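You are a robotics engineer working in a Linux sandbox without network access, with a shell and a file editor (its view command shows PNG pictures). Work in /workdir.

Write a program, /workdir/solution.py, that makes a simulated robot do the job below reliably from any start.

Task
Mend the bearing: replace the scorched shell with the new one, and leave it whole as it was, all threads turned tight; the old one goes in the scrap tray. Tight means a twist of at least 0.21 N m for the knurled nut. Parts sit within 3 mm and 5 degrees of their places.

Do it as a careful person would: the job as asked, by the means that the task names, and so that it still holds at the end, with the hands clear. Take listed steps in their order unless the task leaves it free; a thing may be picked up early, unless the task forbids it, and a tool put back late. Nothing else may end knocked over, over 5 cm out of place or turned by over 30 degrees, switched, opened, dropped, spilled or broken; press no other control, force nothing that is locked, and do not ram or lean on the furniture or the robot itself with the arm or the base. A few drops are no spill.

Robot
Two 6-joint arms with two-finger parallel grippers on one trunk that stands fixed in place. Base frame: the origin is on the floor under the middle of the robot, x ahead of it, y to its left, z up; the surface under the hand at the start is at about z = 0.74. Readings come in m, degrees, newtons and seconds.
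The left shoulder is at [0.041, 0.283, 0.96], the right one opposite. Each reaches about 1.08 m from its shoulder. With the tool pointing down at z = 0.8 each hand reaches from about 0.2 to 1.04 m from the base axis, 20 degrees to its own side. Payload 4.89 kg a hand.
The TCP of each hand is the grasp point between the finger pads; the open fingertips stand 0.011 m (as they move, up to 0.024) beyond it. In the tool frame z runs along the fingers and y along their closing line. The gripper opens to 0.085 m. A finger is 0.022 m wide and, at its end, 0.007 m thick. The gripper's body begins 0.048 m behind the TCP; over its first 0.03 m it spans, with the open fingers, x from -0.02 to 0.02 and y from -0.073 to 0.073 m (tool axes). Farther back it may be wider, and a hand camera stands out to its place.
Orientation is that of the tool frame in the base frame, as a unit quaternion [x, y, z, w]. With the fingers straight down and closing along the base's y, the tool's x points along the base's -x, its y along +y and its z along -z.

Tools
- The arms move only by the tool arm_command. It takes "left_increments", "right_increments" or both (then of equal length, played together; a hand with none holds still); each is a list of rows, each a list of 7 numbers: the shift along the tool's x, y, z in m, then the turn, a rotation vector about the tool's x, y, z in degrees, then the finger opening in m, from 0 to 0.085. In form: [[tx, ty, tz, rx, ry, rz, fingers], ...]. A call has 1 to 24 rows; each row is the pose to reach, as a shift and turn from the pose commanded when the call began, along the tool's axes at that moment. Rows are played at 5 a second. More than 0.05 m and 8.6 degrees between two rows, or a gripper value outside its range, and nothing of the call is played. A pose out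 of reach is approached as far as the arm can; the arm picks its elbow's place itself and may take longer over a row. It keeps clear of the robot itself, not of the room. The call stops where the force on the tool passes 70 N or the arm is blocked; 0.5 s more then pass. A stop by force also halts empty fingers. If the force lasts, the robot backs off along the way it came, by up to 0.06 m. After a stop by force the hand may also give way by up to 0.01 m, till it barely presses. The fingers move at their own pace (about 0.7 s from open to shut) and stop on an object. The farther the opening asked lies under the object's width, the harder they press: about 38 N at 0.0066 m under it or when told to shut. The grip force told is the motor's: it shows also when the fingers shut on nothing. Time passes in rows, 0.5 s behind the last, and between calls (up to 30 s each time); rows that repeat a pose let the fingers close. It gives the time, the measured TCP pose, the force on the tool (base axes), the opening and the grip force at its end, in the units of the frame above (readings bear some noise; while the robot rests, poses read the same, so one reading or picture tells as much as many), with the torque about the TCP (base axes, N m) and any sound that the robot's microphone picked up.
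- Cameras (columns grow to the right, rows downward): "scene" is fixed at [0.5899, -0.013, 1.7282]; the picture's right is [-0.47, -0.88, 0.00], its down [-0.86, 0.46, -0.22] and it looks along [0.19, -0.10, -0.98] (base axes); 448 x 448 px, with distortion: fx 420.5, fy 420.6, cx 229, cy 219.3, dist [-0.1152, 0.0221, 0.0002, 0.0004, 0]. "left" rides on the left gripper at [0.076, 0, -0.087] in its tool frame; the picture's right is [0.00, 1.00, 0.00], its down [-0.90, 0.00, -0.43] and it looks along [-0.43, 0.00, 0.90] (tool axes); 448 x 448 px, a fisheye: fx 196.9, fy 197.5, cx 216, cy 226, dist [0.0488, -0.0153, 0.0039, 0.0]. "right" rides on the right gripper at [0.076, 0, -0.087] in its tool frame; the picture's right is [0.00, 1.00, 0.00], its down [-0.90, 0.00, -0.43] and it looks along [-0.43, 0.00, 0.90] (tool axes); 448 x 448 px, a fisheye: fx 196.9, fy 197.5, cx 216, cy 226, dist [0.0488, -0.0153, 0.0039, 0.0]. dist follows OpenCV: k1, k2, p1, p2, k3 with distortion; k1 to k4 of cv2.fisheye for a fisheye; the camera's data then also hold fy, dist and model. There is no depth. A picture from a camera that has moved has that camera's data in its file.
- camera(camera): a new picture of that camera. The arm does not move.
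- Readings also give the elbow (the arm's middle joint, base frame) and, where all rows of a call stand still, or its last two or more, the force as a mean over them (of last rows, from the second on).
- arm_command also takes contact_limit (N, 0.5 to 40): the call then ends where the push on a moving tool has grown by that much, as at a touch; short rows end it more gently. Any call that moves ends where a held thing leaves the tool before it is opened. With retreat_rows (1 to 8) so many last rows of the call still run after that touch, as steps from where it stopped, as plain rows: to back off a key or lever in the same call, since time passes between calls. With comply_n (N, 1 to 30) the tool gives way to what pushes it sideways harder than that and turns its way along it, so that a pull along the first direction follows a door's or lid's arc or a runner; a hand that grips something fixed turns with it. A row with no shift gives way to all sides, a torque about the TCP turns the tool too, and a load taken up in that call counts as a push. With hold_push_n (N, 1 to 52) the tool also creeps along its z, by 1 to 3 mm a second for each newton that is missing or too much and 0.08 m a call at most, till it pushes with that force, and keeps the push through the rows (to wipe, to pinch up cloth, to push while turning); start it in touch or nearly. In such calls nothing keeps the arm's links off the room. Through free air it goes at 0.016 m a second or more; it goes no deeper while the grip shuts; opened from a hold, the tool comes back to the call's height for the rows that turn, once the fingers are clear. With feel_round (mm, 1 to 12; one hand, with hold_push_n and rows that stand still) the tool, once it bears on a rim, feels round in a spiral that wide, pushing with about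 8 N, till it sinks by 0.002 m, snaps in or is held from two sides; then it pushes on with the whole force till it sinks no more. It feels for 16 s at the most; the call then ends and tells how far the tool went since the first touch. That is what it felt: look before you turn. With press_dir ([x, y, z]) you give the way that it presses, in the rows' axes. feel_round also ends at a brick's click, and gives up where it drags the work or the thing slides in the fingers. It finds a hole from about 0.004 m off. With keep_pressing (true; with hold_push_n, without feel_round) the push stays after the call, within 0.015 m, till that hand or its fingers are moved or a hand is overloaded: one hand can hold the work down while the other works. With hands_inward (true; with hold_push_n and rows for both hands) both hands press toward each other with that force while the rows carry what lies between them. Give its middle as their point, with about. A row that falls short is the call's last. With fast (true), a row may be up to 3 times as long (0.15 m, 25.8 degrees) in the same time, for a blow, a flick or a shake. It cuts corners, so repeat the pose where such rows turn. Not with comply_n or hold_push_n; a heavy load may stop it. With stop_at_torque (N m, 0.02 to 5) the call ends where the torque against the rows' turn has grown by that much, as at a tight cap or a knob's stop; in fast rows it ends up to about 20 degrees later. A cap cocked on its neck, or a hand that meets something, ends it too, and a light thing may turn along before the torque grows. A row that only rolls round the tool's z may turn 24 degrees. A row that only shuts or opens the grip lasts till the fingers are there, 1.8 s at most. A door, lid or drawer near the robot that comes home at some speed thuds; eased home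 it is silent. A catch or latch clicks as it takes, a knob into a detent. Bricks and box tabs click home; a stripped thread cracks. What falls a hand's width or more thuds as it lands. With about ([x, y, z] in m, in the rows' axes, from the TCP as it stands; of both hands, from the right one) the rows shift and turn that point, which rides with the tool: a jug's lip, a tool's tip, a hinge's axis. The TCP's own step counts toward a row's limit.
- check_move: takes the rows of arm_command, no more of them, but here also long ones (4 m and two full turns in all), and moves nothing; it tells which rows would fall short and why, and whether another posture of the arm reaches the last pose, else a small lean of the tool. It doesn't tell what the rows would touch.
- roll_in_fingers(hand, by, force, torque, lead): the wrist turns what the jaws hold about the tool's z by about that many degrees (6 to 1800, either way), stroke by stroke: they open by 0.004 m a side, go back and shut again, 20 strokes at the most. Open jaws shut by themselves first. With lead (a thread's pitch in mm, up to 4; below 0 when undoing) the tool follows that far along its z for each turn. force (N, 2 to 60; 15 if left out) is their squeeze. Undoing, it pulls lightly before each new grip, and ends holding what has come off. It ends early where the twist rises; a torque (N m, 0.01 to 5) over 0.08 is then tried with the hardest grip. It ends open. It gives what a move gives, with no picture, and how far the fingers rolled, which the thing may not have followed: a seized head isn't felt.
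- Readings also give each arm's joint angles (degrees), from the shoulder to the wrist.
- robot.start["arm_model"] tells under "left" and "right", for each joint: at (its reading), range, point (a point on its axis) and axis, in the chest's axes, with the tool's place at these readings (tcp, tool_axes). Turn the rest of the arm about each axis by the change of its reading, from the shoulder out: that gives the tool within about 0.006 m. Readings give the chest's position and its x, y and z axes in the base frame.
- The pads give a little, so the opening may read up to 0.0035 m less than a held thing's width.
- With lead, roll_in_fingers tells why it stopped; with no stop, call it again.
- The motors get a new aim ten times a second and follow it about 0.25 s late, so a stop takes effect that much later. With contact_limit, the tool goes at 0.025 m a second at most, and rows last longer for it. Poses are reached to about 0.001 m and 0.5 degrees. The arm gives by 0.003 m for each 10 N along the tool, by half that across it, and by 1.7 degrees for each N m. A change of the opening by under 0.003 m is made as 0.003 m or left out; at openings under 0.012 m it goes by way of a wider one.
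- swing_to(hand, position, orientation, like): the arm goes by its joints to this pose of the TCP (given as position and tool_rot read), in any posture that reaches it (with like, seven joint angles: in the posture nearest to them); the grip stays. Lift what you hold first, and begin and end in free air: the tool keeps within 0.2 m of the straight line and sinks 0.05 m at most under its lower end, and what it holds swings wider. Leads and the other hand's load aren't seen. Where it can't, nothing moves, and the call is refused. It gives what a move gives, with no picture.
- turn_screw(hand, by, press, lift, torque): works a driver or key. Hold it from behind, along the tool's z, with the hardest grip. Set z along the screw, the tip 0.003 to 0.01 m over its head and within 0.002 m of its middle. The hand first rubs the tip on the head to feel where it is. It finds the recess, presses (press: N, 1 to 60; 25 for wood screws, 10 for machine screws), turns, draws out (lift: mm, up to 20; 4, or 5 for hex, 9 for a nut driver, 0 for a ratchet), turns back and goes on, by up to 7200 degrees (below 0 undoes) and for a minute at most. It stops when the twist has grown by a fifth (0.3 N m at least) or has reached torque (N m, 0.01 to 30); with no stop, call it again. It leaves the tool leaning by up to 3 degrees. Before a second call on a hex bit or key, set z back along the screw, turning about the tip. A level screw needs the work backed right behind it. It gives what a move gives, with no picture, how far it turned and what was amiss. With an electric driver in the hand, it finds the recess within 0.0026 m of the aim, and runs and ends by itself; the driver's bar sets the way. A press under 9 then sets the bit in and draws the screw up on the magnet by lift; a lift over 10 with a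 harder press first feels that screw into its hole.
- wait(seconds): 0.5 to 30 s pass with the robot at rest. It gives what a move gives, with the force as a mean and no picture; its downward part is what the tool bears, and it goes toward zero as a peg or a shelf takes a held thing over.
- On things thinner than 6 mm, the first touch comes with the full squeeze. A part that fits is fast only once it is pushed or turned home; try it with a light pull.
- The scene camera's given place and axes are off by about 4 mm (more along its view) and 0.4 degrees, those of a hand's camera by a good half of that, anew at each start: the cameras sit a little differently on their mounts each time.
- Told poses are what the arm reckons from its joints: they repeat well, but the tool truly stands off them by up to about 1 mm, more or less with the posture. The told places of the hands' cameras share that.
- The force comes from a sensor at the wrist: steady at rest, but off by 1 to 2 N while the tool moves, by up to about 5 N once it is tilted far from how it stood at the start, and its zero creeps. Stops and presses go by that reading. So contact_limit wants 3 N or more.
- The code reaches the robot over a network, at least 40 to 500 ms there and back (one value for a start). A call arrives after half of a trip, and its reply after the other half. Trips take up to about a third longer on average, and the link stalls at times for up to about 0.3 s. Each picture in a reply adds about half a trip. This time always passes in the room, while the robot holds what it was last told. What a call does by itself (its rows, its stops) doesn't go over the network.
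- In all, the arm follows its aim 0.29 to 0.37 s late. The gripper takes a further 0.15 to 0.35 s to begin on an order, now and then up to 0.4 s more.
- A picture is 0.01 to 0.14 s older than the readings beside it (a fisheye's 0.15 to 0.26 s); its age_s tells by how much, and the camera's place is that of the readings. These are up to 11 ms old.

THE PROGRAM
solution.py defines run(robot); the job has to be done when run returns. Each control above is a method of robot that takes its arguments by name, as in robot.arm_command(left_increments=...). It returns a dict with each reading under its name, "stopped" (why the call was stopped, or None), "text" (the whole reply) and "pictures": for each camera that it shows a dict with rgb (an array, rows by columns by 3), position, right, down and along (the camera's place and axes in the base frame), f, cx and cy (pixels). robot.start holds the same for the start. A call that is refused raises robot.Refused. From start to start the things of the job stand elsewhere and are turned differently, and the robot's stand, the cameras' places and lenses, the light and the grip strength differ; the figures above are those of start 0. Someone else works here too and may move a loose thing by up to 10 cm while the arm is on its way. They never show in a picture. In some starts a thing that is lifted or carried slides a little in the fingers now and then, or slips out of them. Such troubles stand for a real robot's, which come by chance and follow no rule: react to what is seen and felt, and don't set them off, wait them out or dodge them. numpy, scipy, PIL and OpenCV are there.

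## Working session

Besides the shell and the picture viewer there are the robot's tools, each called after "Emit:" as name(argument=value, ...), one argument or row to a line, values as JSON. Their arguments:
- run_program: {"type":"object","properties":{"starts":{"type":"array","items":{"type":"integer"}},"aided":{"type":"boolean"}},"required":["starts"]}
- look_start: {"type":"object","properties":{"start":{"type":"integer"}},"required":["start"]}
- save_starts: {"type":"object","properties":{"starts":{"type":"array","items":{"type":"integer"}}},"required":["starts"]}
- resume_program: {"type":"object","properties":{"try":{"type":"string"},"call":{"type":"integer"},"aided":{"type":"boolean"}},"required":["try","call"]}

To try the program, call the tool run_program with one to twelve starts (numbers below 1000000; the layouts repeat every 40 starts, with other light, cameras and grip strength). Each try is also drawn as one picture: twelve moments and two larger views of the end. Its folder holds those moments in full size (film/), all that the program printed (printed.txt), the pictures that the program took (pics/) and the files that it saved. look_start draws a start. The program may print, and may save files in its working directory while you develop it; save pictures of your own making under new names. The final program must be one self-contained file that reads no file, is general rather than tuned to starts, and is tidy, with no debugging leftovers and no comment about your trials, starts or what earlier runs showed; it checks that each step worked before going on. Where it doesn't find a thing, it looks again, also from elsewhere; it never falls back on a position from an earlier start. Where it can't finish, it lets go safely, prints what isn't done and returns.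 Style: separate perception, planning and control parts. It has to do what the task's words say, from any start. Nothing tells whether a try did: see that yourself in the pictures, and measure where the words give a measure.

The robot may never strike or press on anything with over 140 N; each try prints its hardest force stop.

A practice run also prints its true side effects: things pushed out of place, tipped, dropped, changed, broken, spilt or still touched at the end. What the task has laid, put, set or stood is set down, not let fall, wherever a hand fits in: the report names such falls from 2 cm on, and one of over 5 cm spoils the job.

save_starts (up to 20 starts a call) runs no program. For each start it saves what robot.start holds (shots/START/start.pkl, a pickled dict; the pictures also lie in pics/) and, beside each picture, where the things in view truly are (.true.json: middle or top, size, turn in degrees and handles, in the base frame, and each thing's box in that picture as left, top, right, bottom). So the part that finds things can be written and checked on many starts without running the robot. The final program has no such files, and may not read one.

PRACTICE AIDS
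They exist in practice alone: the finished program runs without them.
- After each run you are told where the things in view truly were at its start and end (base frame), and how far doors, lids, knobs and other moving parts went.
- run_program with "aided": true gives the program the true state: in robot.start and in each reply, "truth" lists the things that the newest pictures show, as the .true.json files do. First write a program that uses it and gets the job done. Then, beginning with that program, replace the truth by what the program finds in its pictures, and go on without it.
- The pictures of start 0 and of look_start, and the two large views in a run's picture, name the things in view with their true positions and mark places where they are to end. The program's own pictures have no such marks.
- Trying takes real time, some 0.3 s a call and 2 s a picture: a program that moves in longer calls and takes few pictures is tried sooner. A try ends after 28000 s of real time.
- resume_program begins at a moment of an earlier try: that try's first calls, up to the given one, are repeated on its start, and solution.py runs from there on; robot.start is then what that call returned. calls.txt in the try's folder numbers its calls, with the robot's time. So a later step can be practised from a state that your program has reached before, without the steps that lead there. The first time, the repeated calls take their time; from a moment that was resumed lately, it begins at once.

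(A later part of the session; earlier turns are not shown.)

```bash
cd /workdir; ls; wc -l src/*.py; cat src/00_head.py src/10_geom.py src/20_models.py src/25_kinds.py
```

```text
dev
pics
runs
shots
solution.py
src
start0
view
   16 src/00_head.py
  214 src/10_geom.py
  103 src/20_models.py
   89 src/25_kinds.py
  259 src/30_fit.py
  177 src/35_find.py
  858 total
"""Mend a split bearing: nuts off, cap off, swap the upper shell, cap on, nuts on and tight.

Lengths are in metres and angles in degrees unless a name says otherwise. A pose is a 4 x 4 matrix.
The file has five parts: geometry, part models, perception, planning and control; the job follows them.
"""
from collections import namedtuple
from itertools import product

import cv2
import numpy as np
from scipy import ndimage
from scipy.spatial import ConvexHull
from scipy.spatial.transform import Rotation

MM = 0.001


# ======================================================================================================
# Geometry
# ======================================================================================================

def pose(position=(0, 0, 0), rotation=None):
    result = np.eye(4)
    result[:3, 3] = position
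    if rotation is not None:
        result[:3, :3] = rotation
    return result


def shift(x=0.0, y=0.0, z=0.0):
    return pose((x, y, z))


def turn(axis, degrees):
    """A turn about 'x', 'y', 'z' or about a vector."""
    vector = np.eye(3)['xyz'.index(axis)] if isinstance(axis, str) else unit(axis)
    return pose(rotation=Rotation.from_rotvec(vector * np.radians(degrees)).as_matrix())


def small_motion(step):
    """The pose for three shifts (m) followed by a rotation vector (rad)."""
    return pose(step[:3], Rotation.from_rotvec(step[3:]).as_matrix())


def motion_of(frame):
    """The inverse of small_motion."""
    return np.r_[frame[:3, 3], Rotation.from_matrix(frame[:3, :3]).as_rotvec()]


def inverse(frame):
    return pose(-frame[:3, :3].T @ frame[:3, 3], frame[:3, :3].T)


def carry(frame, points):
    return np.asarray(points, float) @ frame[:3, :3].T + frame[:3, 3]


def unit(vector):
    vector = np.asarray(vector, float)
    return vector / np.maximum(np.linalg.norm(vector, axis=-1, keepdims=True), 1e-12)


def wrap(degrees, period=360.0):
    return (degrees + period / 2) % period - period / 2


def heading(frame):
    """The direction of a frame's x axis, seen from above."""
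    return np.degrees(np.arctan2(frame[1, 0], frame[0, 0]))


def lean(frame):
    """The angle between a frame's z axis and straight up."""
    return np.degrees(np.arccos(np.clip(frame[2, 2], -1, 1)))


def angle_between(first, second):
    return np.degrees(np.linalg.norm(motion_of(inverse(first) @ second)[3:]))


def lifted(frame, height):
    return shift(z=height) @ frame


def box_clearance(boxes, points):
    """The least distance from any of the boxes (n x 3 x 2) to any of the points; below zero inside a box."""
    beyond = np.maximum(boxes[:, :, 0] - points[:, None], points[:, None] - boxes[:, :, 1])
    distances = np.linalg.norm(np.maximum(beyond, 0), axis=2) + np.minimum(beyond.max(2, initial=-1), 0)
    return distances.min(initial=1.0)


def circle(radius, centre=(0, 0), start=0, end=360, sides=24):
    """Corners of a round outline or of an arc of it, anticlockwise if end > start."""
    whole = abs(end - start) == 360
    count = sides if whole else max(2, round(sides * abs(end - start) / 360)) + 1
    angles = np.radians(np.linspace(start, end, count, endpoint=not whole))
    return [(centre[0] + radius * np.cos(a), centre[1] + radius * np.sin(a)) for a in angles]


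def rounded_box(half_x, half_y, radius=0.0):
    if not radius:
        return [(half_x, half_y), (-half_x, half_y), (-half_x, -half_y), (half_x, -half_y)]
    signs = ((1, 1), (-1, 1), (-1, -1), (1, -1))
    return [corner for k, (sx, sy) in enumerate(signs)
            for corner in circle(radius, (sx * (half_x - radius), sy * (half_y - radius)), 90 * k, 90 * k + 90, 16)]


class Prism:
    """An outline (mm; anticlockwise, holes clockwise) drawn out along z, or an x-z outline along y."""

    def __init__(self, loops, low, high, colour, along='z'):
        self.loops = [np.array(loop, float) * MM for loop in loops]
        self.colour = colour
        self.axes = np.eye(3) if along == 'z' else np.array([[1.0, 0, 0], [0, 0, -1], [0, 1, 0]])
        self.low, self.high = (low * MM, high * MM) if along == 'z' else (-high * MM, -low * MM)
        self.starts = np.vstack(self.loops)
        self.sides = np.vstack([np.roll(loop, -1, 0) - loop for loop in self.loops])
        box_low, box_high = np.r_[self.starts.min(0), self.low], np.r_[self.starts.max(0), self.high]
        self.middle, self.radius = (box_low + box_high) / 2, np.linalg.norm(box_high - box_low) / 2
        self.corners = np.array([(*(start + share * side), level) for start, side in zip(self.starts, self.sides)
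                                 for share in (0, 0.5) for level in (self.low, self.high)]) @ self.axes.T

    def _in_outline(self, points):
        rise = points[:, 1, None] - self.starts[:, 1]
        crosses = (rise >= 0) != (rise >= self.sides[:, 1])
        slope = self.sides[:, 0] / np.where(np.abs(self.sides[:, 1]) < 1e-12, 1e-12, self.sides[:, 1])
        return (crosses & (points[:, 0, None] < self.starts[:, 0] + rise * slope)).sum(1) % 2 == 1

    def contains(self, points):
        local = points @ self.axes
        inside = (local[:, 2] > self.low) & (local[:, 2] < self.high)
        inside[inside] = self._in_outline(local[inside])
        return inside

    def first_hit(self, eye, directions):
        """How far each unit ray from the eye goes before it meets the prism."""
        eye, directions = eye @ self.axes, directions @ self.axes
        result = np.full(len(directions), np.inf)
        near = np.linalg.norm(np.cross(directions, self.middle - eye), axis=1) < self.radius
        rays = directions[near]
        reach = np.full(len(rays), np.inf)
        with np.errstate(divide='ignore', invalid='ignore'):
            for level in (self.low, self.high):
                t = np.nan_to_num((level - eye[2]) / rays[:, 2], nan=-1, posinf=-1, neginf=-1)
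                reach = np.where((t > 0) & self._in_outline(eye[:2] + t[:, None] * rays[:, :2]),
                                 np.minimum(reach, t), reach)
            offset = self.starts - eye[:2]
            cross = rays[:, 0, None] * self.sides[:, 1] - rays[:, 1, None] * self.sides[:, 0]
            t = (offset[:, 0] * self.sides[:, 1] - offset[:, 1] * self.sides[:, 0]) / cross
            share = (offset[:, 0] * rays[:, 1, None] - offset[:, 1] * rays[:, 0, None]) / cross
            level = eye[2] + t * rays[:, 2, None]
            wall = (t > 0) & (share >= 0) & (share <= 1) & (level > self.low) & (level < self.high)
        result[near] = np.minimum(reach, np.where(wall, t, np.inf).min(1, initial=np.inf))
        return result

    def edges(self, spacing):
        """Rows of: a point on an edge, its direction, the two faces' normals, and whether it is a crease."""
        rows, up = [], np.array([0, 0, 1.0])
        for loop in self.loops:
            sides = np.c_[np.roll(loop, -1, 0) - loop, np.zeros(len(loop))]
            normals = np.cross(unit(sides), up)
            for k, (corner, side, normal) in enumerate(zip(loop, sides, normals)):
                for share in _spread(np.linalg.norm(side), spacing):
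                    for level, face in ((self.low, -up), (self.high, up)):
                        rows.append([np.r_[corner, level] + share * side, unit(side), normal, face, [1, 0, 0]])
                crease = normal @ normals[k - 1] < 0.85
                for share in _spread(self.high - self.low, spacing):
                    point = np.r_[corner, self.low + share * (self.high - self.low)]
                    rows.append([point, up, normal, normals[k - 1], [crease, 0, 0]])
        rows = np.array(rows, float)
        return np.c_[(rows[:, :4] @ self.axes.T).reshape(-1, 12), rows[:, 4, 0]]

    def surface(self, spacing):
        """Rows of: a point on the surface and its normal."""
        low, high = self.starts.min(0), self.starts.max(0)
        grid = np.array([(low[0] + a * (high[0] - low[0]), low[1] + b * (high[1] - low[1]))
                         for a in _spread(high[0] - low[0], spacing) for b in _spread(high[1] - low[1], spacing)])
        rows = [[(*point, level), (0, 0, face)] for point in grid[self._in_outline(grid)]
                for level, face in ((self.low, -1), (self.high, 1))]
        lengths = np.linalg.norm(self.sides, axis=1)
        ends = np.cumsum(lengths)
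        for way in _spread(ends[-1], spacing) * ends[-1]:
            k = np.searchsorted(ends, way)
            side = self.sides[k] / lengths[k]
            point = self.starts[k] + side * (way - ends[k] + lengths[k])
            rows += [[(*point, self.low + share * (self.high - self.low)), (side[1], -side[0], 0)]
                     for share in _spread(self.high - self.low, spacing)]
        return (np.array(rows, float) @ self.axes.T).reshape(-1, 6)


def _spread(length, spacing):
    count = max(1, round(length / spacing))
    return (np.arange(count) + 0.5) / count


class Shape:
    """A rigid thing made of prisms, with sample points on its edges and on its faces."""

    def __init__(self, prisms, spacing=2 * MM):
        self.prisms = prisms
        edges = np.vstack([prism.edges(spacing) for prism in prisms])
        self.edges = edges[self._stands_out(edges)]
        faces = [prism.surface(2 * spacing) for prism in prisms]
        colours = np.concatenate([[prism.colour] * len(rows) for prism, rows in zip(prisms, faces)])
        faces = np.vstack(faces)
        outside = ~self.contains(faces[:, :3] + 0.2 * MM * faces[:, 3:])
        self.points, self.normals, self.colours = faces[outside, :3], faces[outside, 3:], colours[outside]
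        self.outline = self.edges[:, :3]
        self.middle = (self.outline.min(0) + self.outline.max(0)) / 2
        self.radius = np.linalg.norm(self.outline - self.middle, axis=1).max()

    def _stands_out(self, edges):
        """Leaves out edges that are buried in the shape or lie in one of its flat faces."""
        first = edges[:, 6:9]
        second = np.cross(edges[:, 3:6], first)
        angles = np.radians(np.arange(12) * 30 + 14)
        filled = sum(self.contains(edges[:, :3] + 0.3 * MM * (np.cos(a) * first + np.sin(a) * second)).astype(int)
                     for a in angles)
        return (filled < 12) & ((filled != 6) | (edges[:, 12] == 0))

    def contains(self, points):
        return np.any([prism.contains(points) for prism in self.prisms], axis=0)

    def first_hit(self, place, eye, directions):
        local_eye, local_directions = carry(inverse(place), eye), directions @ place[:3, :3]
        return np.min([prism.first_hit(local_eye, local_directions) for prism in self.prisms], axis=0)

    def lowest(self, place):
        return carry(place, self.outline)[:, 2].min()



# ======================================================================================================
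# Models of the gripper and the parts (mm; the bearing's frame lies in the middle of the shaft, with
# x along the cap, y along the shaft and z up; every loose part has its origin in the middle of its foot)
# ======================================================================================================

NOMINAL_TABLE = 0.74
SHAFT_HEIGHT = 46 * MM
STUD_OFFSET = 42 * MM
STUD_TOP = 40.3 * MM
CAP_TOP = 30 * MM
THREAD_START = 37.5 * MM
THREAD_PITCH = 1.25 * MM
NUT_HEIGHT = 17 * MM
TRAY_FLOOR = 4 * MM
FULL_OPENING = 0.085
DOWN = pose(rotation=np.diag([-1.0, 1.0, -1.0]))


def tip_reach(opening):
    """How far the fingertips stand beyond the TCP at this opening."""
    return float(np.interp(opening, [0.0, 0.028, 0.035, 0.045, 0.060, 0.085],
                           [0.0238, 0.0234, 0.0230, 0.0217, 0.0189, 0.0107]))


class Gripper:
    """The room that the gripper takes between two openings, as boxes in the tool frame."""

    def __init__(self, narrowest, widest=None):
        widest = narrowest if widest is None else widest
        inner, outer = narrowest / 2 / MM, widest / 2 / MM
        tip, base = tip_reach(narrowest) / MM, tip_reach(widest) / MM
        finger = [(-11, 11, inner, outer + 7.5, base - 8, tip), (-11.5, 11.5, inner, outer + 15, base - 34, tip - 7),
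                  (-19, 19, inner, outer + 29, base - 58, tip - 34)]
        body = [(-20, 20, -min(73, outer + 52), min(73, outer + 52), -95, -48), (-45, 45, -45, 45, -240, -82),
                (-68, -40, -22, 22, -145, -82), (40, 106, -22, 22, -130, -76)]
        mirrored = [(x0, x1, -y1, -y0, z0, z1) for x0, x1, y0, y1, z0, z1 in finger]
        self.boxes = np.array(finger + mirrored + body).reshape(-1, 3, 2) * MM

    def corners(self):
        return np.array([corner for box in self.boxes for corner in product(*box)])

    def clearance(self, tool, points):
        """The least distance from the gripper to any of the points; below zero if one lies inside it."""
        return box_clearance(self.boxes, carry(inverse(tool), points))

    def first_hit(self, place, eye, directions):
        """As for a shape, for rays from the hand's own camera, whose box is the last one."""
        eye, directions = carry(inverse(place), eye), directions @ place[:3, :3]
        spans = (self.boxes[:-1] - eye[:, None]) / np.where(directions == 0, 1e-12, directions)[:, None, :, None]
        enter, leave = spans.min(3).max(2), spans.max(3).min(2)
        return np.where((enter < leave) & (enter > 0), enter, np.inf).min(1)


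def arch(half, top, chamfer):
    return [(half, 0), (half, top - chamfer), (half - chamfer, top), (chamfer - half, top),
            (-half, top - chamfer), (-half, 0)]


def hole(radius, centre=(0, 0)):
    return circle(radius, centre, 360, 0, 12)


def shell_prisms(colour, way_up=1):
    def section(outline):
        return [[(way_up * x, way_up * z) for x, z in outline + circle(15.2, start=180, end=0)]]

    flange = section(arch(24.8, 28.5, 6.8))
    return [Prism(flange, 18.9, 22.3, colour, 'y'), Prism(flange, -22.3, -18.9, colour, 'y'),
            Prism(section(arch(20, 20.8, 7.9)), -18.9, 18.9, colour, 'y')]


def housing_prisms():
    prisms = [Prism([rounded_box(80, 30, 8.5)], -46, -34, 'blue'), Prism([rounded_box(55.7, 17.9)], -34, 0, 'blue'),
              Prism([circle(15.2, sides=32)], -24.5, 24.5, 'steel', 'y'), *shell_prisms('bronze', -1)[:2]]
    for side in (-1, 1):
        prisms += [Prism([circle(18, sides=32)], *sorted((side * 24.5, side * 60.6)), 'steel', 'y'),
                   Prism([circle(8.4, (side * 68.7, 0), sides=12)], -34, -30, 'dark'),
                   Prism([circle(3.65, (side * 42, 0), sides=12)], 0, 38.1, 'steel'),
                   Prism([circle(2.9, (side * 42, 0), sides=12)], 38.1, 40.3, 'steel')]
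    return prisms


def cap_prisms():
    bridge = [(28.8, 0), (28.8, 30), (-28.8, 30), (-28.8, 0)] + arch(20.6, 21.6, 8.5)[::-1]
    wing = [(28.8, 13.8), (28.8, -13.8)] + circle(13.8, (42, 0), -90, 90), hole(4.8, (42, 0))
    return [Prism([bridge], -17.4, 17.4, 'blue', 'y'), Prism([circle(5.8, sides=12)], 30, 45, 'brass'),
            *(Prism([[(side * x, side * y) for x, y in loop] for loop in wing], 0, 30, 'blue') for side in (-1, 1))]


def nut_prisms(x=0, foot=0):
    return [Prism([circle(radius, (x, 0), sides=sides), hole(4.7, (x, 0))], foot + low, foot + high, 'steel')
            for radius, sides, low, high in ((8.7, 24, 0, 5), (13.75, 32, 5, 17))]


def tray_prisms():
    outline = rounded_box(65, 60, 10)
    return [Prism([outline], 0, 4, 'red'), Prism([outline, rounded_box(62, 57, 7)[::-1]], 4, 32, 'red')]


def board_prisms():
    return [Prism([rounded_box(45, 45, 5)], 0, 14, 'wood')]


PAD_HALF_WIDTH = 11 * MM
Grasp = namedtuple('Grasp', 'tool width opening cost')
Grasp.__doc__ = "The tool's pose in a part's frame, the width gripped, the opening to come in with, and a cost."


def strip(start, end, count=13):
    return np.linspace(start, end, count)


def grasps_across(shape, closing, width, contacts, pitches, depths, sideways=(0,), cost=0.0):
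    """Grasps that close along one axis of a part on the contact points given (mm, in the plane between the
    pads). Pitch 0 comes from above; depth is how far the fingertips pass the middle of the contacts."""
    closing, contacts = unit(closing), np.asarray(contacts, float) * MM
    width, opening = width * MM, width * MM + 13 * MM
    fingers, grasps = Gripper(width + 2 * MM, opening), []
    for pitch, depth, aside, flip in product(pitches, depths, sideways, (1, -1)):
        inward = turn(closing, pitch)[:3, :3] @ (0, 0, -1.0)
        across = np.cross(closing, inward)
        tips = contacts.mean(0) + (depth * inward + aside * across) * MM
        tool = pose(tips - tip_reach(width) * inward, np.c_[flip * across, flip * closing, inward])
        on_pad = contacts[((contacts - tips) @ inward < 0) & (np.abs((contacts - tips) @ across) < PAD_HALF_WIDTH)]
        purchase = np.linalg.norm(np.ptp(on_pad, axis=0)) if len(on_pad) else 0.0
        if purchase > 6 * MM and fingers.clearance(tool, shape.outline) > 0.5 * MM:
            grasps.append(Grasp(tool, width, opening, cost + 10 * MM / purchase + abs(aside) / 20))
    return grasps


class Kind:
    """A kind of thing: its shape, telling colour, symmetry about z, the ways it can rest, and its grasps."""

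    def __init__(self, prisms, colour, period, spacing=2, other_rests=(), grasps=lambda shape: []):
        self.shape, self.colour, self.period = Shape(prisms, spacing * MM), colour, period
        self.rests = [self.grounded(way) for way in (np.eye(4), *other_rests)]
        self.grasps = grasps(self.shape)
        self.clear_score = 0.7
        painted = self.shape.points[self.shape.colours == colour]
        self.hull = painted[ConvexHull(painted, qhull_options='QJ').vertices]

    def grounded(self, way):
        """The thing turned this way, with its middle over the origin and its lowest point on z = 0."""
        middle = carry(way, self.shape.middle)
        return shift(-middle[0], -middle[1], -self.shape.lowest(way)) @ way

    def twins(self, place):
        """The poses that look the same as this one."""
        return [place @ turn('z', angle) for angle in range(0, 360, self.period)]


def shell_grasps(shape):
    flange = [(x, 0, z) for x in range(-24, 25, 3) for z in range(1, 29, 3)
              if np.hypot(x, z) > 15.2 and abs(x) + z < 46]
    over_shaft = [(x, 0, z) for x in (-8, 0, 8) for z in (20, 22, 28)]
    grasps = grasps_across(shape, (0, 1, 0), 44.9, over_shaft, [0], [3.5])
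    grasps += grasps_across(shape, (0, 1, 0), 44.9, flange, range(0, 360, 15), (-4, 2, 8), (-8, 0, 8), 0.3)
    grasps += grasps_across(shape, (1, 0, 0), 40.0, [(0, y, z) for y in (-9, 9) for z in (1, 5, 12)], (0, 180), [2.5],
                            cost=0.6)
    for end in (-20.6, 20.6):
        grasps += grasps_across(shape, (1, 0, 0), 49.6, strip((0, end, 0), (0, end, 21)), range(0, 360, 15),
                                (0, 6), (-6, 0, 6), 1.0)
    return grasps


def cap_grasps(shape):
    oiler = strip((0, 0, 31), (0, 0, 45))
    grasps = grasps_across(shape, (1, 0, 0), 12.9, oiler, [0], [6])
    grasps += grasps_across(shape, (0, 1, 0), 12.9, oiler, [0], [6], cost=0.4)
    face = [(x, 0, z) for x in range(-27, 28, 3) for z in range(1, 30, 3) if abs(x) > 21 or z > 22]
    return grasps + grasps_across(shape, (0, 1, 0), 34.8, face, range(0, 360, 15), (2, 8), cost=1.5)


def nut_grasps(shape):
    knurl = strip((0, 0, 5), (0, 0, 17))
    grasps = [grasp._replace(tool=turn('z', angle) @ grasp.tool) for angle in range(0, 180, 15)
              for grasp in grasps_across(shape, (0, 1, 0), 28.0, knurl, [0], [7.5])]
    return grasps + grasps_across(shape, (0, 1, 0), 28.0, knurl, range(0, 360, 10), (-1, 2, 5), (-6, -3, 0, 3, 6), 0.5)


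SHELL_RESTS = turn('y', 90), turn('x', 90), turn('x', 180)
HOUSING = Kind(housing_prisms(), 'blue', 180, 2.5)
NEW_SHELL = Kind(shell_prisms('bronze'), 'bronze', 180, 2, SHELL_RESTS, shell_grasps)
OLD_SHELL = Kind(shell_prisms('scorched'), 'scorched', 180, 2, SHELL_RESTS, shell_grasps)
CAP = Kind(cap_prisms(), 'blue', 180, 2, [turn('x', 90)], cap_grasps)
NUT = Kind(nut_prisms(), 'steel', 15, 1.5, [turn('y', 90), turn('y', 180)], nut_grasps)
TRAY = Kind(tray_prisms(), 'red', 180, 4)
BOARD = Kind(board_prisms(), 'wood', 90, 4)
BEARING = Kind(housing_prisms() + shell_prisms('scorched') + cap_prisms()
               + nut_prisms(-42, 30) + nut_prisms(42, 30), 'blue', 180, 2.5)
```

```bash
cd /workdir; cat src/30_fit.py src/35_find.py
```

```text
# ======================================================================================================
# Perception: pictures, and fitting part models to their edges
# ======================================================================================================

class Estimate:
    """A pose under estimation, and how far it may stray from its first value along and about its own axes."""

    def __init__(self, value, mm=0.0, degrees=0.0):
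        self.prior, self.value = value.copy(), value.copy()
        self.spread = np.r_[np.broadcast_to(mm, 3) * MM, np.radians(np.broadcast_to(degrees, 3))]

    @property
    def free(self):
        return self.spread.any()

    def restart(self):
        self.value = self.prior.copy()


class Body:
    """A shape that sits at an offset from an estimated pose."""

    def __init__(self, shape, estimate, offset=np.eye(4)):
        self.shape, self.offset = shape, offset
        self.estimate = estimate if isinstance(estimate, Estimate) else Estimate(estimate)

    @property
    def place(self):
        return self.estimate.value @ self.offset


def disc(radius):
    size = 2 * int(round(radius)) + 1
    return cv2.getStructuringElement(cv2.MORPH_ELLIPSE, (size, size))


def log_colours(image):
    """Redness, yellowness and brightness; differences in these hardly depend on a camera's gain or cast."""
    red, green, blue = np.moveaxis(np.log(image + 8.0), 2, 0)
    return np.dstack([red - green, green - blue, green])


def table_tint(rgb):
    """The colour of the wooden table: the warmest of the large, mildly coloured areas of a wide view."""
    colours = log_colours(cv2.GaussianBlur(np.asarray(rgb, np.float32), (0, 0), 0.8)).reshape(-1, 3)
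    colours = colours[(np.abs(colours[:, 0] - colours[:, 1]) < 0.22) & (np.abs(colours[:, 2] - 4.7) < 0.7)]
    warmth, levels = colours[:, 0] + colours[:, 1], np.arange(-0.4, 1.1, 0.02)
    counts = ndimage.gaussian_filter1d(np.histogram(warmth, levels)[0].astype(float), 1.2)
    peaks = (counts == ndimage.maximum_filter1d(counts, 5)) & (counts > 0.08 * counts.max())
    return np.median(colours[np.abs(warmth - levels[:-1][peaks][-1] - 0.01) < 0.04], axis=0)


def colour_masks(image, tint):
    """The pixels that have each of the colours which tell the things apart."""
    redness, yellowness, brightness = np.moveaxis(log_colours(image) - tint, 2, 0)
    plain = (np.abs(redness) < 0.04) & (np.abs(yellowness) < 0.04) & (np.abs(brightness) < 0.5)
    brightness = brightness - (np.median(brightness[plain]) if plain.sum() > 1000 else 0.0)
    warmth, skew = redness + yellowness, redness - yellowness
    blue = (redness < -0.3) & (yellowness < -0.33)
    return {'table': (np.abs(warmth + 0.01) < 0.15) & (np.abs(skew) < 0.12) & (brightness > -0.9) & (brightness < 0.27),
            'wood': (warmth > -0.12) & (warmth < 0.25) & (skew < 0.03) & (brightness >= 0.27),
            'bronze': (yellowness > 0.2) & ((redness > 0.06) | (image[..., 0] > 240)) & (skew < 0),
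            'red': (redness > 0.3) & (yellowness < 0.5 * redness),
            'blue': blue,
            'steel': (warmth <= -0.15) & ~blue & (brightness > -0.7),
            'scorched': (brightness < -0.55) & (warmth > -0.22) & (redness < 0.3) & (yellowness < 0.2)}


class View:
    """A picture with its lens, its camera's place (corrected by the mount's estimate) and what blocks it."""

    def __init__(self, picture, tint, mount, blockers=()):
        self.image = cv2.GaussianBlur(np.asarray(picture['rgb'], np.float32), (0, 0), 0.6)
        self.masks = colour_masks(self.image, tint)
        axes = Rotation.from_matrix(np.c_[picture['right'], picture['down'], picture['along']]).as_matrix()
        self.told = pose(picture['position'], axes)
        self.mount, self.blockers = mount, list(blockers)
        self.focal = np.array([picture['f'], picture.get('fy', picture['f'])], float)
        self.centre = np.array([picture['cx'], picture['cy']], float)
        self.fisheye = picture.get('model') == 'fisheye'
        self.dist = np.r_[np.asarray(picture.get('dist', ()), float), np.zeros(5)][:5]
        self.size = np.array(self.image.shape[1::-1])
        self.hidden = self._hidden_pixels()

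    def _hidden_pixels(self):
        columns, rows = np.meshgrid(*(np.arange(1.5, length, 4) for length in self.size))
        pixels = np.c_[columns.ravel(), rows.ravel()]
        hidden = ~self.covers(pixels, 0)
        rays = self.rays(pixels[~hidden])
        hits = [body.shape.first_hit(body.place, self.eye, rays) for body in self.blockers]
        hidden[~hidden] = np.isfinite(np.min(hits + [np.full(len(rays), np.inf)], axis=0))
        return cv2.resize(hidden.reshape(rows.shape).astype(np.uint8), tuple(self.size), interpolation=0) > 0

    @property
    def frame(self):
        return self.told @ self.mount.value

    @property
    def eye(self):
        return self.frame[:3, 3]

    def pixels_of(self, local):
        """Pixels of points that are given in the camera's own axes."""
        k = self.dist
        if self.fisheye:
            radial = np.maximum(np.hypot(local[:, 0], local[:, 1]), 1e-9)
            angle = np.arctan2(radial, local[:, 2])
            bent = angle * (1 + angle ** 2 * (k[0] + angle ** 2 * (k[1] + angle ** 2 * (k[2] + angle ** 2 * k[3]))))
            flat = local[:, :2] * (bent / radial)[:, None]
        else:
            x, y = np.clip(local[:, :2] / np.maximum(local[:, 2:], 1e-6), -1.1, 1.1).T
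            r2 = x * x + y * y
            gain = 1 + r2 * (k[0] + r2 * (k[1] + r2 * k[4]))
            flat = np.c_[x * gain + 2 * k[2] * x * y + k[3] * (r2 + 2 * x * x),
                         y * gain + 2 * k[3] * x * y + k[2] * (r2 + 2 * y * y)]
        return flat * self.focal + self.centre

    def project(self, points):
        return self.pixels_of(carry(inverse(self.frame), points))

    def rays(self, pixels):
        """Unit directions, in the base frame, of the rays through these pixels."""
        pixels = np.asarray(pixels, float).reshape(-1, 1, 2)
        matrix = np.array([[self.focal[0], 0, self.centre[0]], [0, self.focal[1], self.centre[1]], [0, 0, 1]])
        flat = (cv2.fisheye.undistortPoints(pixels, matrix, self.dist[:4]) if self.fisheye
                else cv2.undistortPoints(pixels, matrix, self.dist)).reshape(-1, 2)
        return unit(np.c_[flat, np.ones(len(flat))]) @ self.frame[:3, :3].T

    def on_level(self, pixels, height):
        """Where the rays through these pixels meet a level plane."""
        rays = self.rays(pixels)
        return self.eye + rays * ((height - self.eye[2]) / np.minimum(rays[:, 2], -0.05))[:, None]

    def covers(self, pixels, margin=3):
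        inside = np.all((pixels >= margin) & (pixels < self.size - 1 - margin), axis=1)
        if self.fisheye:
            inside &= np.linalg.norm(pixels - self.centre, axis=1) < self.size.min() / 2 - 4 - margin
        return inside

    def sample(self, pixels):
        """The picture's colours at an array of pixels (... x 2)."""
        flat = pixels.reshape(-1, 2).astype(np.float32)
        padded = np.vstack([flat, np.zeros((1024 - len(flat) % 1024, 2), np.float32)]).reshape(-1, 1024, 2)
        values = cv2.remap(self.image, padded, None, cv2.INTER_LINEAR, borderMode=cv2.BORDER_REPLICATE)
        return values.reshape(-1, 3)[:len(flat)].reshape(*pixels.shape[:-1], 3)

    def shows(self, mask, points):
        """For each point, whether it lies in the picture on a pixel of the mask."""
        pixels = self.project(points)
        columns, rows = np.clip(np.round(pixels), 0, self.size - 1).astype(int).T
        return mask[rows, columns] & self.covers(pixels, 0) & ((points - self.eye) @ self.frame[:3, 2] > 0)

    def scale(self, point):
        """Pixels for each metre at a point."""
        return self.focal[0] / np.linalg.norm(point - self.eye)

    def silhouette(self, bodies, colour=None, margin=2):
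        """A mask of the bodies, or of those of their pieces that have a colour."""
        mask = np.zeros(self.hidden.shape, np.uint8)
        for body in bodies:
            for prism in body.shape.prisms:
                corners = carry(body.place, prism.corners)
                if colour in (None, prism.colour) and ((corners - self.eye) @ self.frame[:3, 2]).min() > 0:
                    cv2.fillConvexPoly(mask, cv2.convexHull(np.round(self.project(corners)).astype(np.int32)), 1)
        return cv2.dilate(mask, disc(margin)) > 0

    def sees(self, points, bodies=()):
        """Which points lie in the picture with nothing in front of them."""
        seen = self.covers(self.project(points))
        if seen.any():
            offsets = points[seen] - self.eye
            distances = np.linalg.norm(offsets, axis=1)
            free = np.ones(len(offsets), bool)
            for body in [*bodies, *self.blockers]:
                hits = body.shape.first_hit(body.place, self.eye, offsets / distances[:, None])
                free &= hits > distances - 0.3 * MM
            seen[seen] = free
        return seen

    def visible_edges(self, body, bodies):
        """Indices of the body's edge samples that should show as edges in this picture."""
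        edges, place = body.shape.edges, body.place
        sight = edges[:, :3] - carry(inverse(place), self.eye)
        first, second = (sight * edges[:, 6:9]).sum(1) < 0, (sight * edges[:, 9:12]).sum(1) < 0
        end_on = np.abs((unit(sight) * edges[:, 3:6]).sum(1)) > 0.96
        chosen = np.nonzero(np.where(edges[:, 12] > 0, first | second, first != second) & ~end_on)[0]
        outward = unit(edges[chosen, 6:9] + edges[chosen, 9:12])
        return chosen[self.sees(carry(place, edges[chosen, :3] + 0.15 * MM * outward), bodies)]


class EdgeMatch:
    """For the visible edge samples of one body in one view: the picture's edge found next to each."""

    STEP = 0.5
    CLEAR_EDGE = 8.0

    def __init__(self, view, body, bodies, reach):
        self.view, self.body = view, body
        self.chosen = view.visible_edges(body, bodies)
        edges = body.shape.edges[self.chosen]
        self.points = carry(body.offset, edges[:, :3])
        pixels = view.project(carry(body.place, edges[:, :3]))
        along = unit(view.project(carry(body.place, edges[:, :3] + 0.1 * MM * edges[:, 3:6])) - pixels)
        self.across = np.c_[-along[:, 1], along[:, 0]]
        steps = np.arange(-reach - 2 * self.STEP, reach + 2.1 * self.STEP, self.STEP)
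        line = pixels[:, None] + steps[:, None] * self.across[:, None]
        profile = sum(view.sample(line + side * along[:, None]) for side in (-1, 0, 1)) / 3
        slope = np.linalg.norm(profile[:, 2:] - profile[:, :-2], axis=2) / (2 * self.STEP)
        before, here, after, steps = slope[:, :-2], slope[:, 1:-1], slope[:, 2:], steps[2:-2]
        appeal = np.sqrt(here) * np.exp(-0.5 * (steps / (0.6 * reach)) ** 2) * ((here >= before) & (here > after))
        rows, best = np.arange(len(pixels)), appeal.argmax(1)
        before, here, after = before[rows, best], here[rows, best], after[rows, best]
        fine = np.clip(0.5 * (after - before) / np.maximum(2 * here - before - after, 1e-6), -0.5, 0.5)
        self.found = pixels + (steps[best] + fine * self.STEP)[:, None] * self.across
        self.strength = np.clip((here - 2.0) / self.CLEAR_EDGE, 0, 1) * (appeal[rows, best] > 0)

    def linearised(self):
        """The misses in pixels, and how they change with small motions of the body and of the camera."""
        body_to_camera = inverse(self.view.frame) @ self.body.estimate.value
        local = carry(body_to_camera, self.points)
        pixels = self.view.pixels_of(local)
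        slope = np.stack([((self.view.pixels_of(local + 1e-5 * axis) - pixels) * self.across).sum(1) / 1e-5
                          for axis in np.eye(3)], axis=1)
        own = slope @ body_to_camera[:3, :3]
        misses = ((pixels - self.found) * self.across).sum(1)
        return misses, np.c_[own, np.cross(self.points, own)], -np.c_[slope, np.cross(local, slope)]

    def agreement(self):
        """For each sample, 1 where a clear edge lies right on it, down to 0 where there is none."""
        return self.strength * np.exp(-0.5 * (self.linearised()[0] / 0.7) ** 2)


def fit_edges(views, bodies, reaches=(5, 3, 2, 1.5), scenery=()):
    """Moves the free estimates of the bodies and of the cameras' mounts till the models' edges lie on
    those of the pictures. Gives the share of the models' edges that the pictures bear out."""
    unknowns = [e for e in dict.fromkeys([b.estimate for b in bodies] + [v.mount for v in views]) if e.free]
    spread = np.maximum(np.concatenate([e.spread for e in unknowns] + [[]]), 1e-8)
    matches = []
    for reach in reaches:
        matches = [EdgeMatch(view, body, [*bodies, *scenery], reach) for view in views for body in bodies]
        for _ in range(3 if unknowns else 0):
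            strayed = np.concatenate([motion_of(inverse(e.prior) @ e.value) for e in unknowns])
            normal, pull = np.eye(len(spread)), -strayed / spread
            for match in matches:
                misses, by_body, by_camera = match.linearised()
                slopes = np.zeros((len(misses), len(spread)))
                for estimate, block in ((match.body.estimate, by_body), (match.view.mount, by_camera)):
                    if estimate.free:
                        column = 6 * unknowns.index(estimate)
                        slopes[:, column:column + 6] = block * spread[column:column + 6]
                weights = match.strength / (1 + (misses / (0.35 * reach)) ** 2) / (0.5 + 0.1 * reach ** 2)
                normal += slopes.T @ (slopes * weights[:, None])
                pull -= slopes.T @ (misses * weights)
            for estimate, step in zip(unknowns, (np.linalg.solve(normal, pull) * spread).reshape(-1, 6)):
                estimate.value = estimate.value @ small_motion(step)
    borne_out = np.concatenate([match.agreement() for match in matches])
    return borne_out.sum() / max(len(borne_out), 20)



# ======================================================================================================
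# Perception: finding things, and the bare parts of the table
# ======================================================================================================

Sighting = namedtuple('Sighting', 'place score')
Patch = namedtuple('Patch', 'centre extents on_table')
Patch.__doc__ = 'A patch of one colour: its middle pixel, how far it extends in each direction, and its surroundings.'
DIRECTIONS = np.array(circle(1.0, sides=16))
LEVEL_FREEDOM, FULL_FREEDOM = ((8, 8, 0), (0, 0, 15)), (8, 15)
BOARD_HEIGHT = 14 * MM


def find_patches(view, kind, known, table):
    """Patches of a kind's colour and about its size, which none of the known bodies accounts for."""
    mask = view.masks[kind.colour] & ~view.hidden & ~view.silhouette(known, kind.colour)
    scale = view.focal[0] / max(view.eye[2] - table, 0.1)
    mask = cv2.morphologyEx(mask.astype(np.uint8), cv2.MORPH_OPEN, disc(1))
    mask = cv2.morphologyEx(mask, cv2.MORPH_CLOSE, disc(0.07 * kind.shape.radius * scale))
    explained = view.hidden | view.silhouette(known)
    patches = []
    for contour in cv2.findContours(mask, cv2.RETR_LIST, cv2.CHAIN_APPROX_SIMPLE)[0]:
        centre, radius = cv2.minEnclosingCircle(contour)
        expected = kind.shape.radius * view.scale(view.on_level(centre, table)[0])
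        if cv2.contourArea(contour, True) < 0 and 0.35 * expected < radius < 1.7 * expected:
            inside = cv2.fillConvexPoly(np.zeros_like(mask), cv2.convexHull(contour), 1)
            ring = (cv2.dilate(inside, disc(3 + 0.15 * radius)) > cv2.dilate(inside, disc(2))) & ~explained
            on_table = ((view.masks['table'] | view.masks['wood'])[ring].sum() + 10) / (ring.sum() + 10)
            patches.append(Patch(np.array(centre), (contour[:, 0] @ DIRECTIONS.T).max(0) + 0.5, on_table))
    return patches


def match_outline(view, kind, patch, ways, levels):
    """Poses, each a way of lying on one of the levels, ranked by how well their outline matches a patch's."""
    ways = np.array([lifted(way, level) for level in levels for way in ways])
    middles = ways[:, :3, :3] @ kind.shape.middle + ways[:, :3, 3]
    hulls = (kind.hull - kind.shape.middle) @ ways[:, :3, :3].transpose(0, 2, 1)
    pixels = np.tile(patch.centre, (len(ways), 1))
    for _ in range(2):
        centres = view.on_level(pixels, middles[:, 2])
        outlines = view.project((hulls + centres[:, None]).reshape(-1, 3)).reshape(len(ways), -1, 2)
        gaps = patch.extents - (outlines @ DIRECTIONS.T).max(1)
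        steps = gaps @ DIRECTIONS * 2 / len(DIRECTIONS)
        pixels = pixels + steps
    misfits = np.abs(gaps - steps @ DIRECTIONS.T).mean(1) / patch.extents.mean()
    ways[:, :3, 3] += view.on_level(pixels, middles[:, 2]) - middles
    return [Sighting(ways[k], max(0.0, 1 - 3 * misfits[k])) for k in np.argsort(misfits)]


def varied(kind, guesses, count):
    """The first few guesses that differ from one another by more than a fit can make up for."""
    chosen = []
    for guess in guesses:
        twins = np.array(kind.twins(guess.place))
        if not any(np.linalg.norm(guess.place[:3, 3] - other.place[:3, 3]) < 12 * MM
                   and np.einsum('kij,ij->k', twins[:, :3, :3], other.place[:3, :3]).max() > 2.87 for other in chosen):
            chosen.append(guess)
        if len(chosen) == count:
            break
    return chosen


def ways_of_lying(kind, how):
    """Poses on z = 0: 'upright', on any other of its faces ('toppled'), 'leaning', or 'anyhow'."""
    turns = [turn('z', angle) for angle in range(0, 360, 15)]
    own = turns[:kind.period // 15]
    if how == 'upright':
        return [way @ kind.rests[0] for way in own]
    if how == 'toppled':
        return [way @ rest for rest in kind.rests[1:] for way in turns]
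    tilts = (20,) if how == 'leaning' else (45, 75, 105, 135, 160)
    return [kind.grounded(towards @ turn('y', tilt) @ way) for tilt in tilts for towards in turns[::2]
            for way in own[::1 if how == 'leaning' else 2]]


def colour_agreement(view, kind, place, known):
    """The share of a thing's visible upper faces that has their colours in the picture."""
    shape = kind.shape
    normals = shape.normals @ place[:3, :3].T
    points = carry(place, shape.points) + 0.3 * MM * normals
    seen = (normals[:, 2] > 0.3) & ((unit(view.eye - points) * normals).sum(1) > 0.2)
    seen[seen] = view.sees(points[seen], [Body(shape, place), *known])
    groups = [(colour, points[seen & (shape.colours == colour)]) for colour in view.masks]
    return np.mean([view.shows(view.masks[colour], group).sum() / max(len(group), 8) for colour, group in groups
                    if colour == kind.colour or len(group) > 0.2 * seen.sum()])


def refine(kind, place, views, known, freedom, reaches=(5, 3, 2, 1.5)):
    """Fits a pose to the pictures; its score tells how well their edges and colours bear it out."""
    middle = pose(carry(place, kind.shape.middle))
    body = Body(kind.shape, Estimate(middle, *freedom), inverse(middle) @ place)
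    for view in views:
        view.mount.restart()
    edges = fit_edges(views, [body], reaches, known)
    return Sighting(body.place, edges * min(1.0, 0.3 + colour_agreement(views[0], kind, body.place, known)))


def rough_sightings(view, kind, known, table):
    """Where things of a kind seem to stand in a wide view, the likeliest first."""
    sightings = []
    for patch in find_patches(view, kind, known, table):
        best = match_outline(view, kind, patch, ways_of_lying(kind, 'upright'), [table])[0]
        steepness = -unit(best.place[:3, 3] - view.eye)[2]
        if patch.on_table > 0.3 and steepness > 0.35:
            colour = colour_agreement(view, kind, best.place, known)
            sightings.append(Sighting(best.place, (0.2 + best.score) * (0.2 + colour) * min(1.0, 0.3 + patch.on_table)))
    return sorted(sightings, key=lambda sighting: -sighting.score)


def find_pose(kind, views, known, table, near, radius):
    """The best pose, however it lies, for a thing that shows in the first view close to a point."""
    view, best = views[0], Sighting(None, 0.0)
    patches = [(np.linalg.norm(view.on_level(patch.centre, near[2])[0] - near), patch)
               for patch in find_patches(view, kind, known, table) if patch.on_table > 0.2]
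    patches = [patch for distance, patch in sorted(patches, key=lambda entry: entry[0]) if distance < radius][:3]
    loose = bool(kind.grasps)
    stages = (('upright', 5), ('leaning', 12), ('toppled', 8), ('anyhow', 20)) if loose else (('upright', 3),)
    for how, count in stages:
        level = how in ('upright', 'toppled')
        for patch in patches:
            ray = view.rays(patch.centre)
            reach = min([body.shape.first_hit(body.place, view.eye, ray)[0] for body in known], default=np.inf)
            under = {table, table + BOARD_HEIGHT, max(table, view.eye[2] + ray[0, 2] * reach)} if loose else {table}
            for guess in varied(kind, match_outline(view, kind, patch, ways_of_lying(kind, how), under), count):
                place, score = refine(kind, guess.place, views, known, LEVEL_FREEDOM if level else FULL_FREEDOM)
                sunk = max(0.0, table - kind.shape.lowest(place) - 2 * MM)
                score *= (1.0 if level else 0.93) * np.exp(-sunk / (15 * MM))
                if score > best.score:
                    best = Sighting(place, score)
        if best.score > kind.clear_score:
            break
    return best


class TableMap:
    """Which parts of the table have been seen bare, and what unknown things may stand on the rest."""

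    CELL = 5 * MM
    CORNER = np.array([0.0, -0.9])
    SLOPE, TALLEST = 2.0, 0.28

    def __init__(self):
        self.evidence = np.zeros((280, 360))
        self.centres = self.CORNER + self.CELL * (np.indices(self.evidence.shape).reshape(2, -1).T + 0.5)
        self.clutter = self.inland = np.zeros(self.evidence.shape)

    def add(self, view, known, table):
        """Weighs a picture in; near views count for more than far ones, and new ones for more than old."""
        points = np.c_[self.centres, np.full(len(self.centres), table)]
        offsets = points - view.eye
        distances = np.linalg.norm(offsets, axis=1)
        seen = (-offsets[:, 2] > 0.45 * distances) & view.shows(~view.hidden & ~view.silhouette(known, None, 3), points)
        votes = np.where(view.shows(view.masks['table'], points[seen]), 1, -1) * (view.focal[0] / distances[seen]) ** 2
        old = self.evidence.ravel()[seen]
        self.evidence.ravel()[seen] = old * (1 - 0.6 * np.minimum(1, np.abs(votes) / (np.abs(old) + 1))) + votes
        bare = cv2.morphologyEx((self.evidence > 0).astype(np.uint8), cv2.MORPH_OPEN, disc(3))
        pieces, count = ndimage.label(cv2.dilate(bare, disc(4)))
        if count:
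            largest = bare * (pieces == 1 + np.bincount(pieces.ravel())[1:].argmax())
            top = cv2.fillConvexPoly(np.zeros_like(bare), cv2.convexHull(cv2.findNonZero(largest)), 1)
            self.inland = self.CELL * ndimage.distance_transform_edt(top)
            covered = cv2.morphologyEx((self.evidence < 0).astype(np.uint8), cv2.MORPH_OPEN, disc(3))
            depth = self.CELL * ndimage.distance_transform_edt(covered)
            self.clutter = np.minimum(self.SLOPE * depth, self.TALLEST) * (self.inland > 0.02)

    def at(self, layer, points):
        cells = np.clip(((points[..., :2] - self.CORNER) / self.CELL).astype(int), 0, np.array(layer.shape) - 1)
        return layer[cells[..., 0], cells[..., 1]]

    def room(self, bodies):
        """For each cell, how far it lies from the bodies and from all that is not bare table."""
        taken = cv2.morphologyEx((self.evidence <= 0).astype(np.uint8), cv2.MORPH_OPEN, np.ones((2, 2), np.uint8))
        for body in bodies:
            cells = ((carry(body.place, body.shape.outline)[:, 1::-1] - self.CORNER[::-1]) / self.CELL).astype(np.int32)
            cv2.fillConvexPoly(taken, cv2.convexHull(cells), 1)
        return self.CELL * ndimage.distance_transform_edt((taken == 0) & (self.inland > 0))
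```

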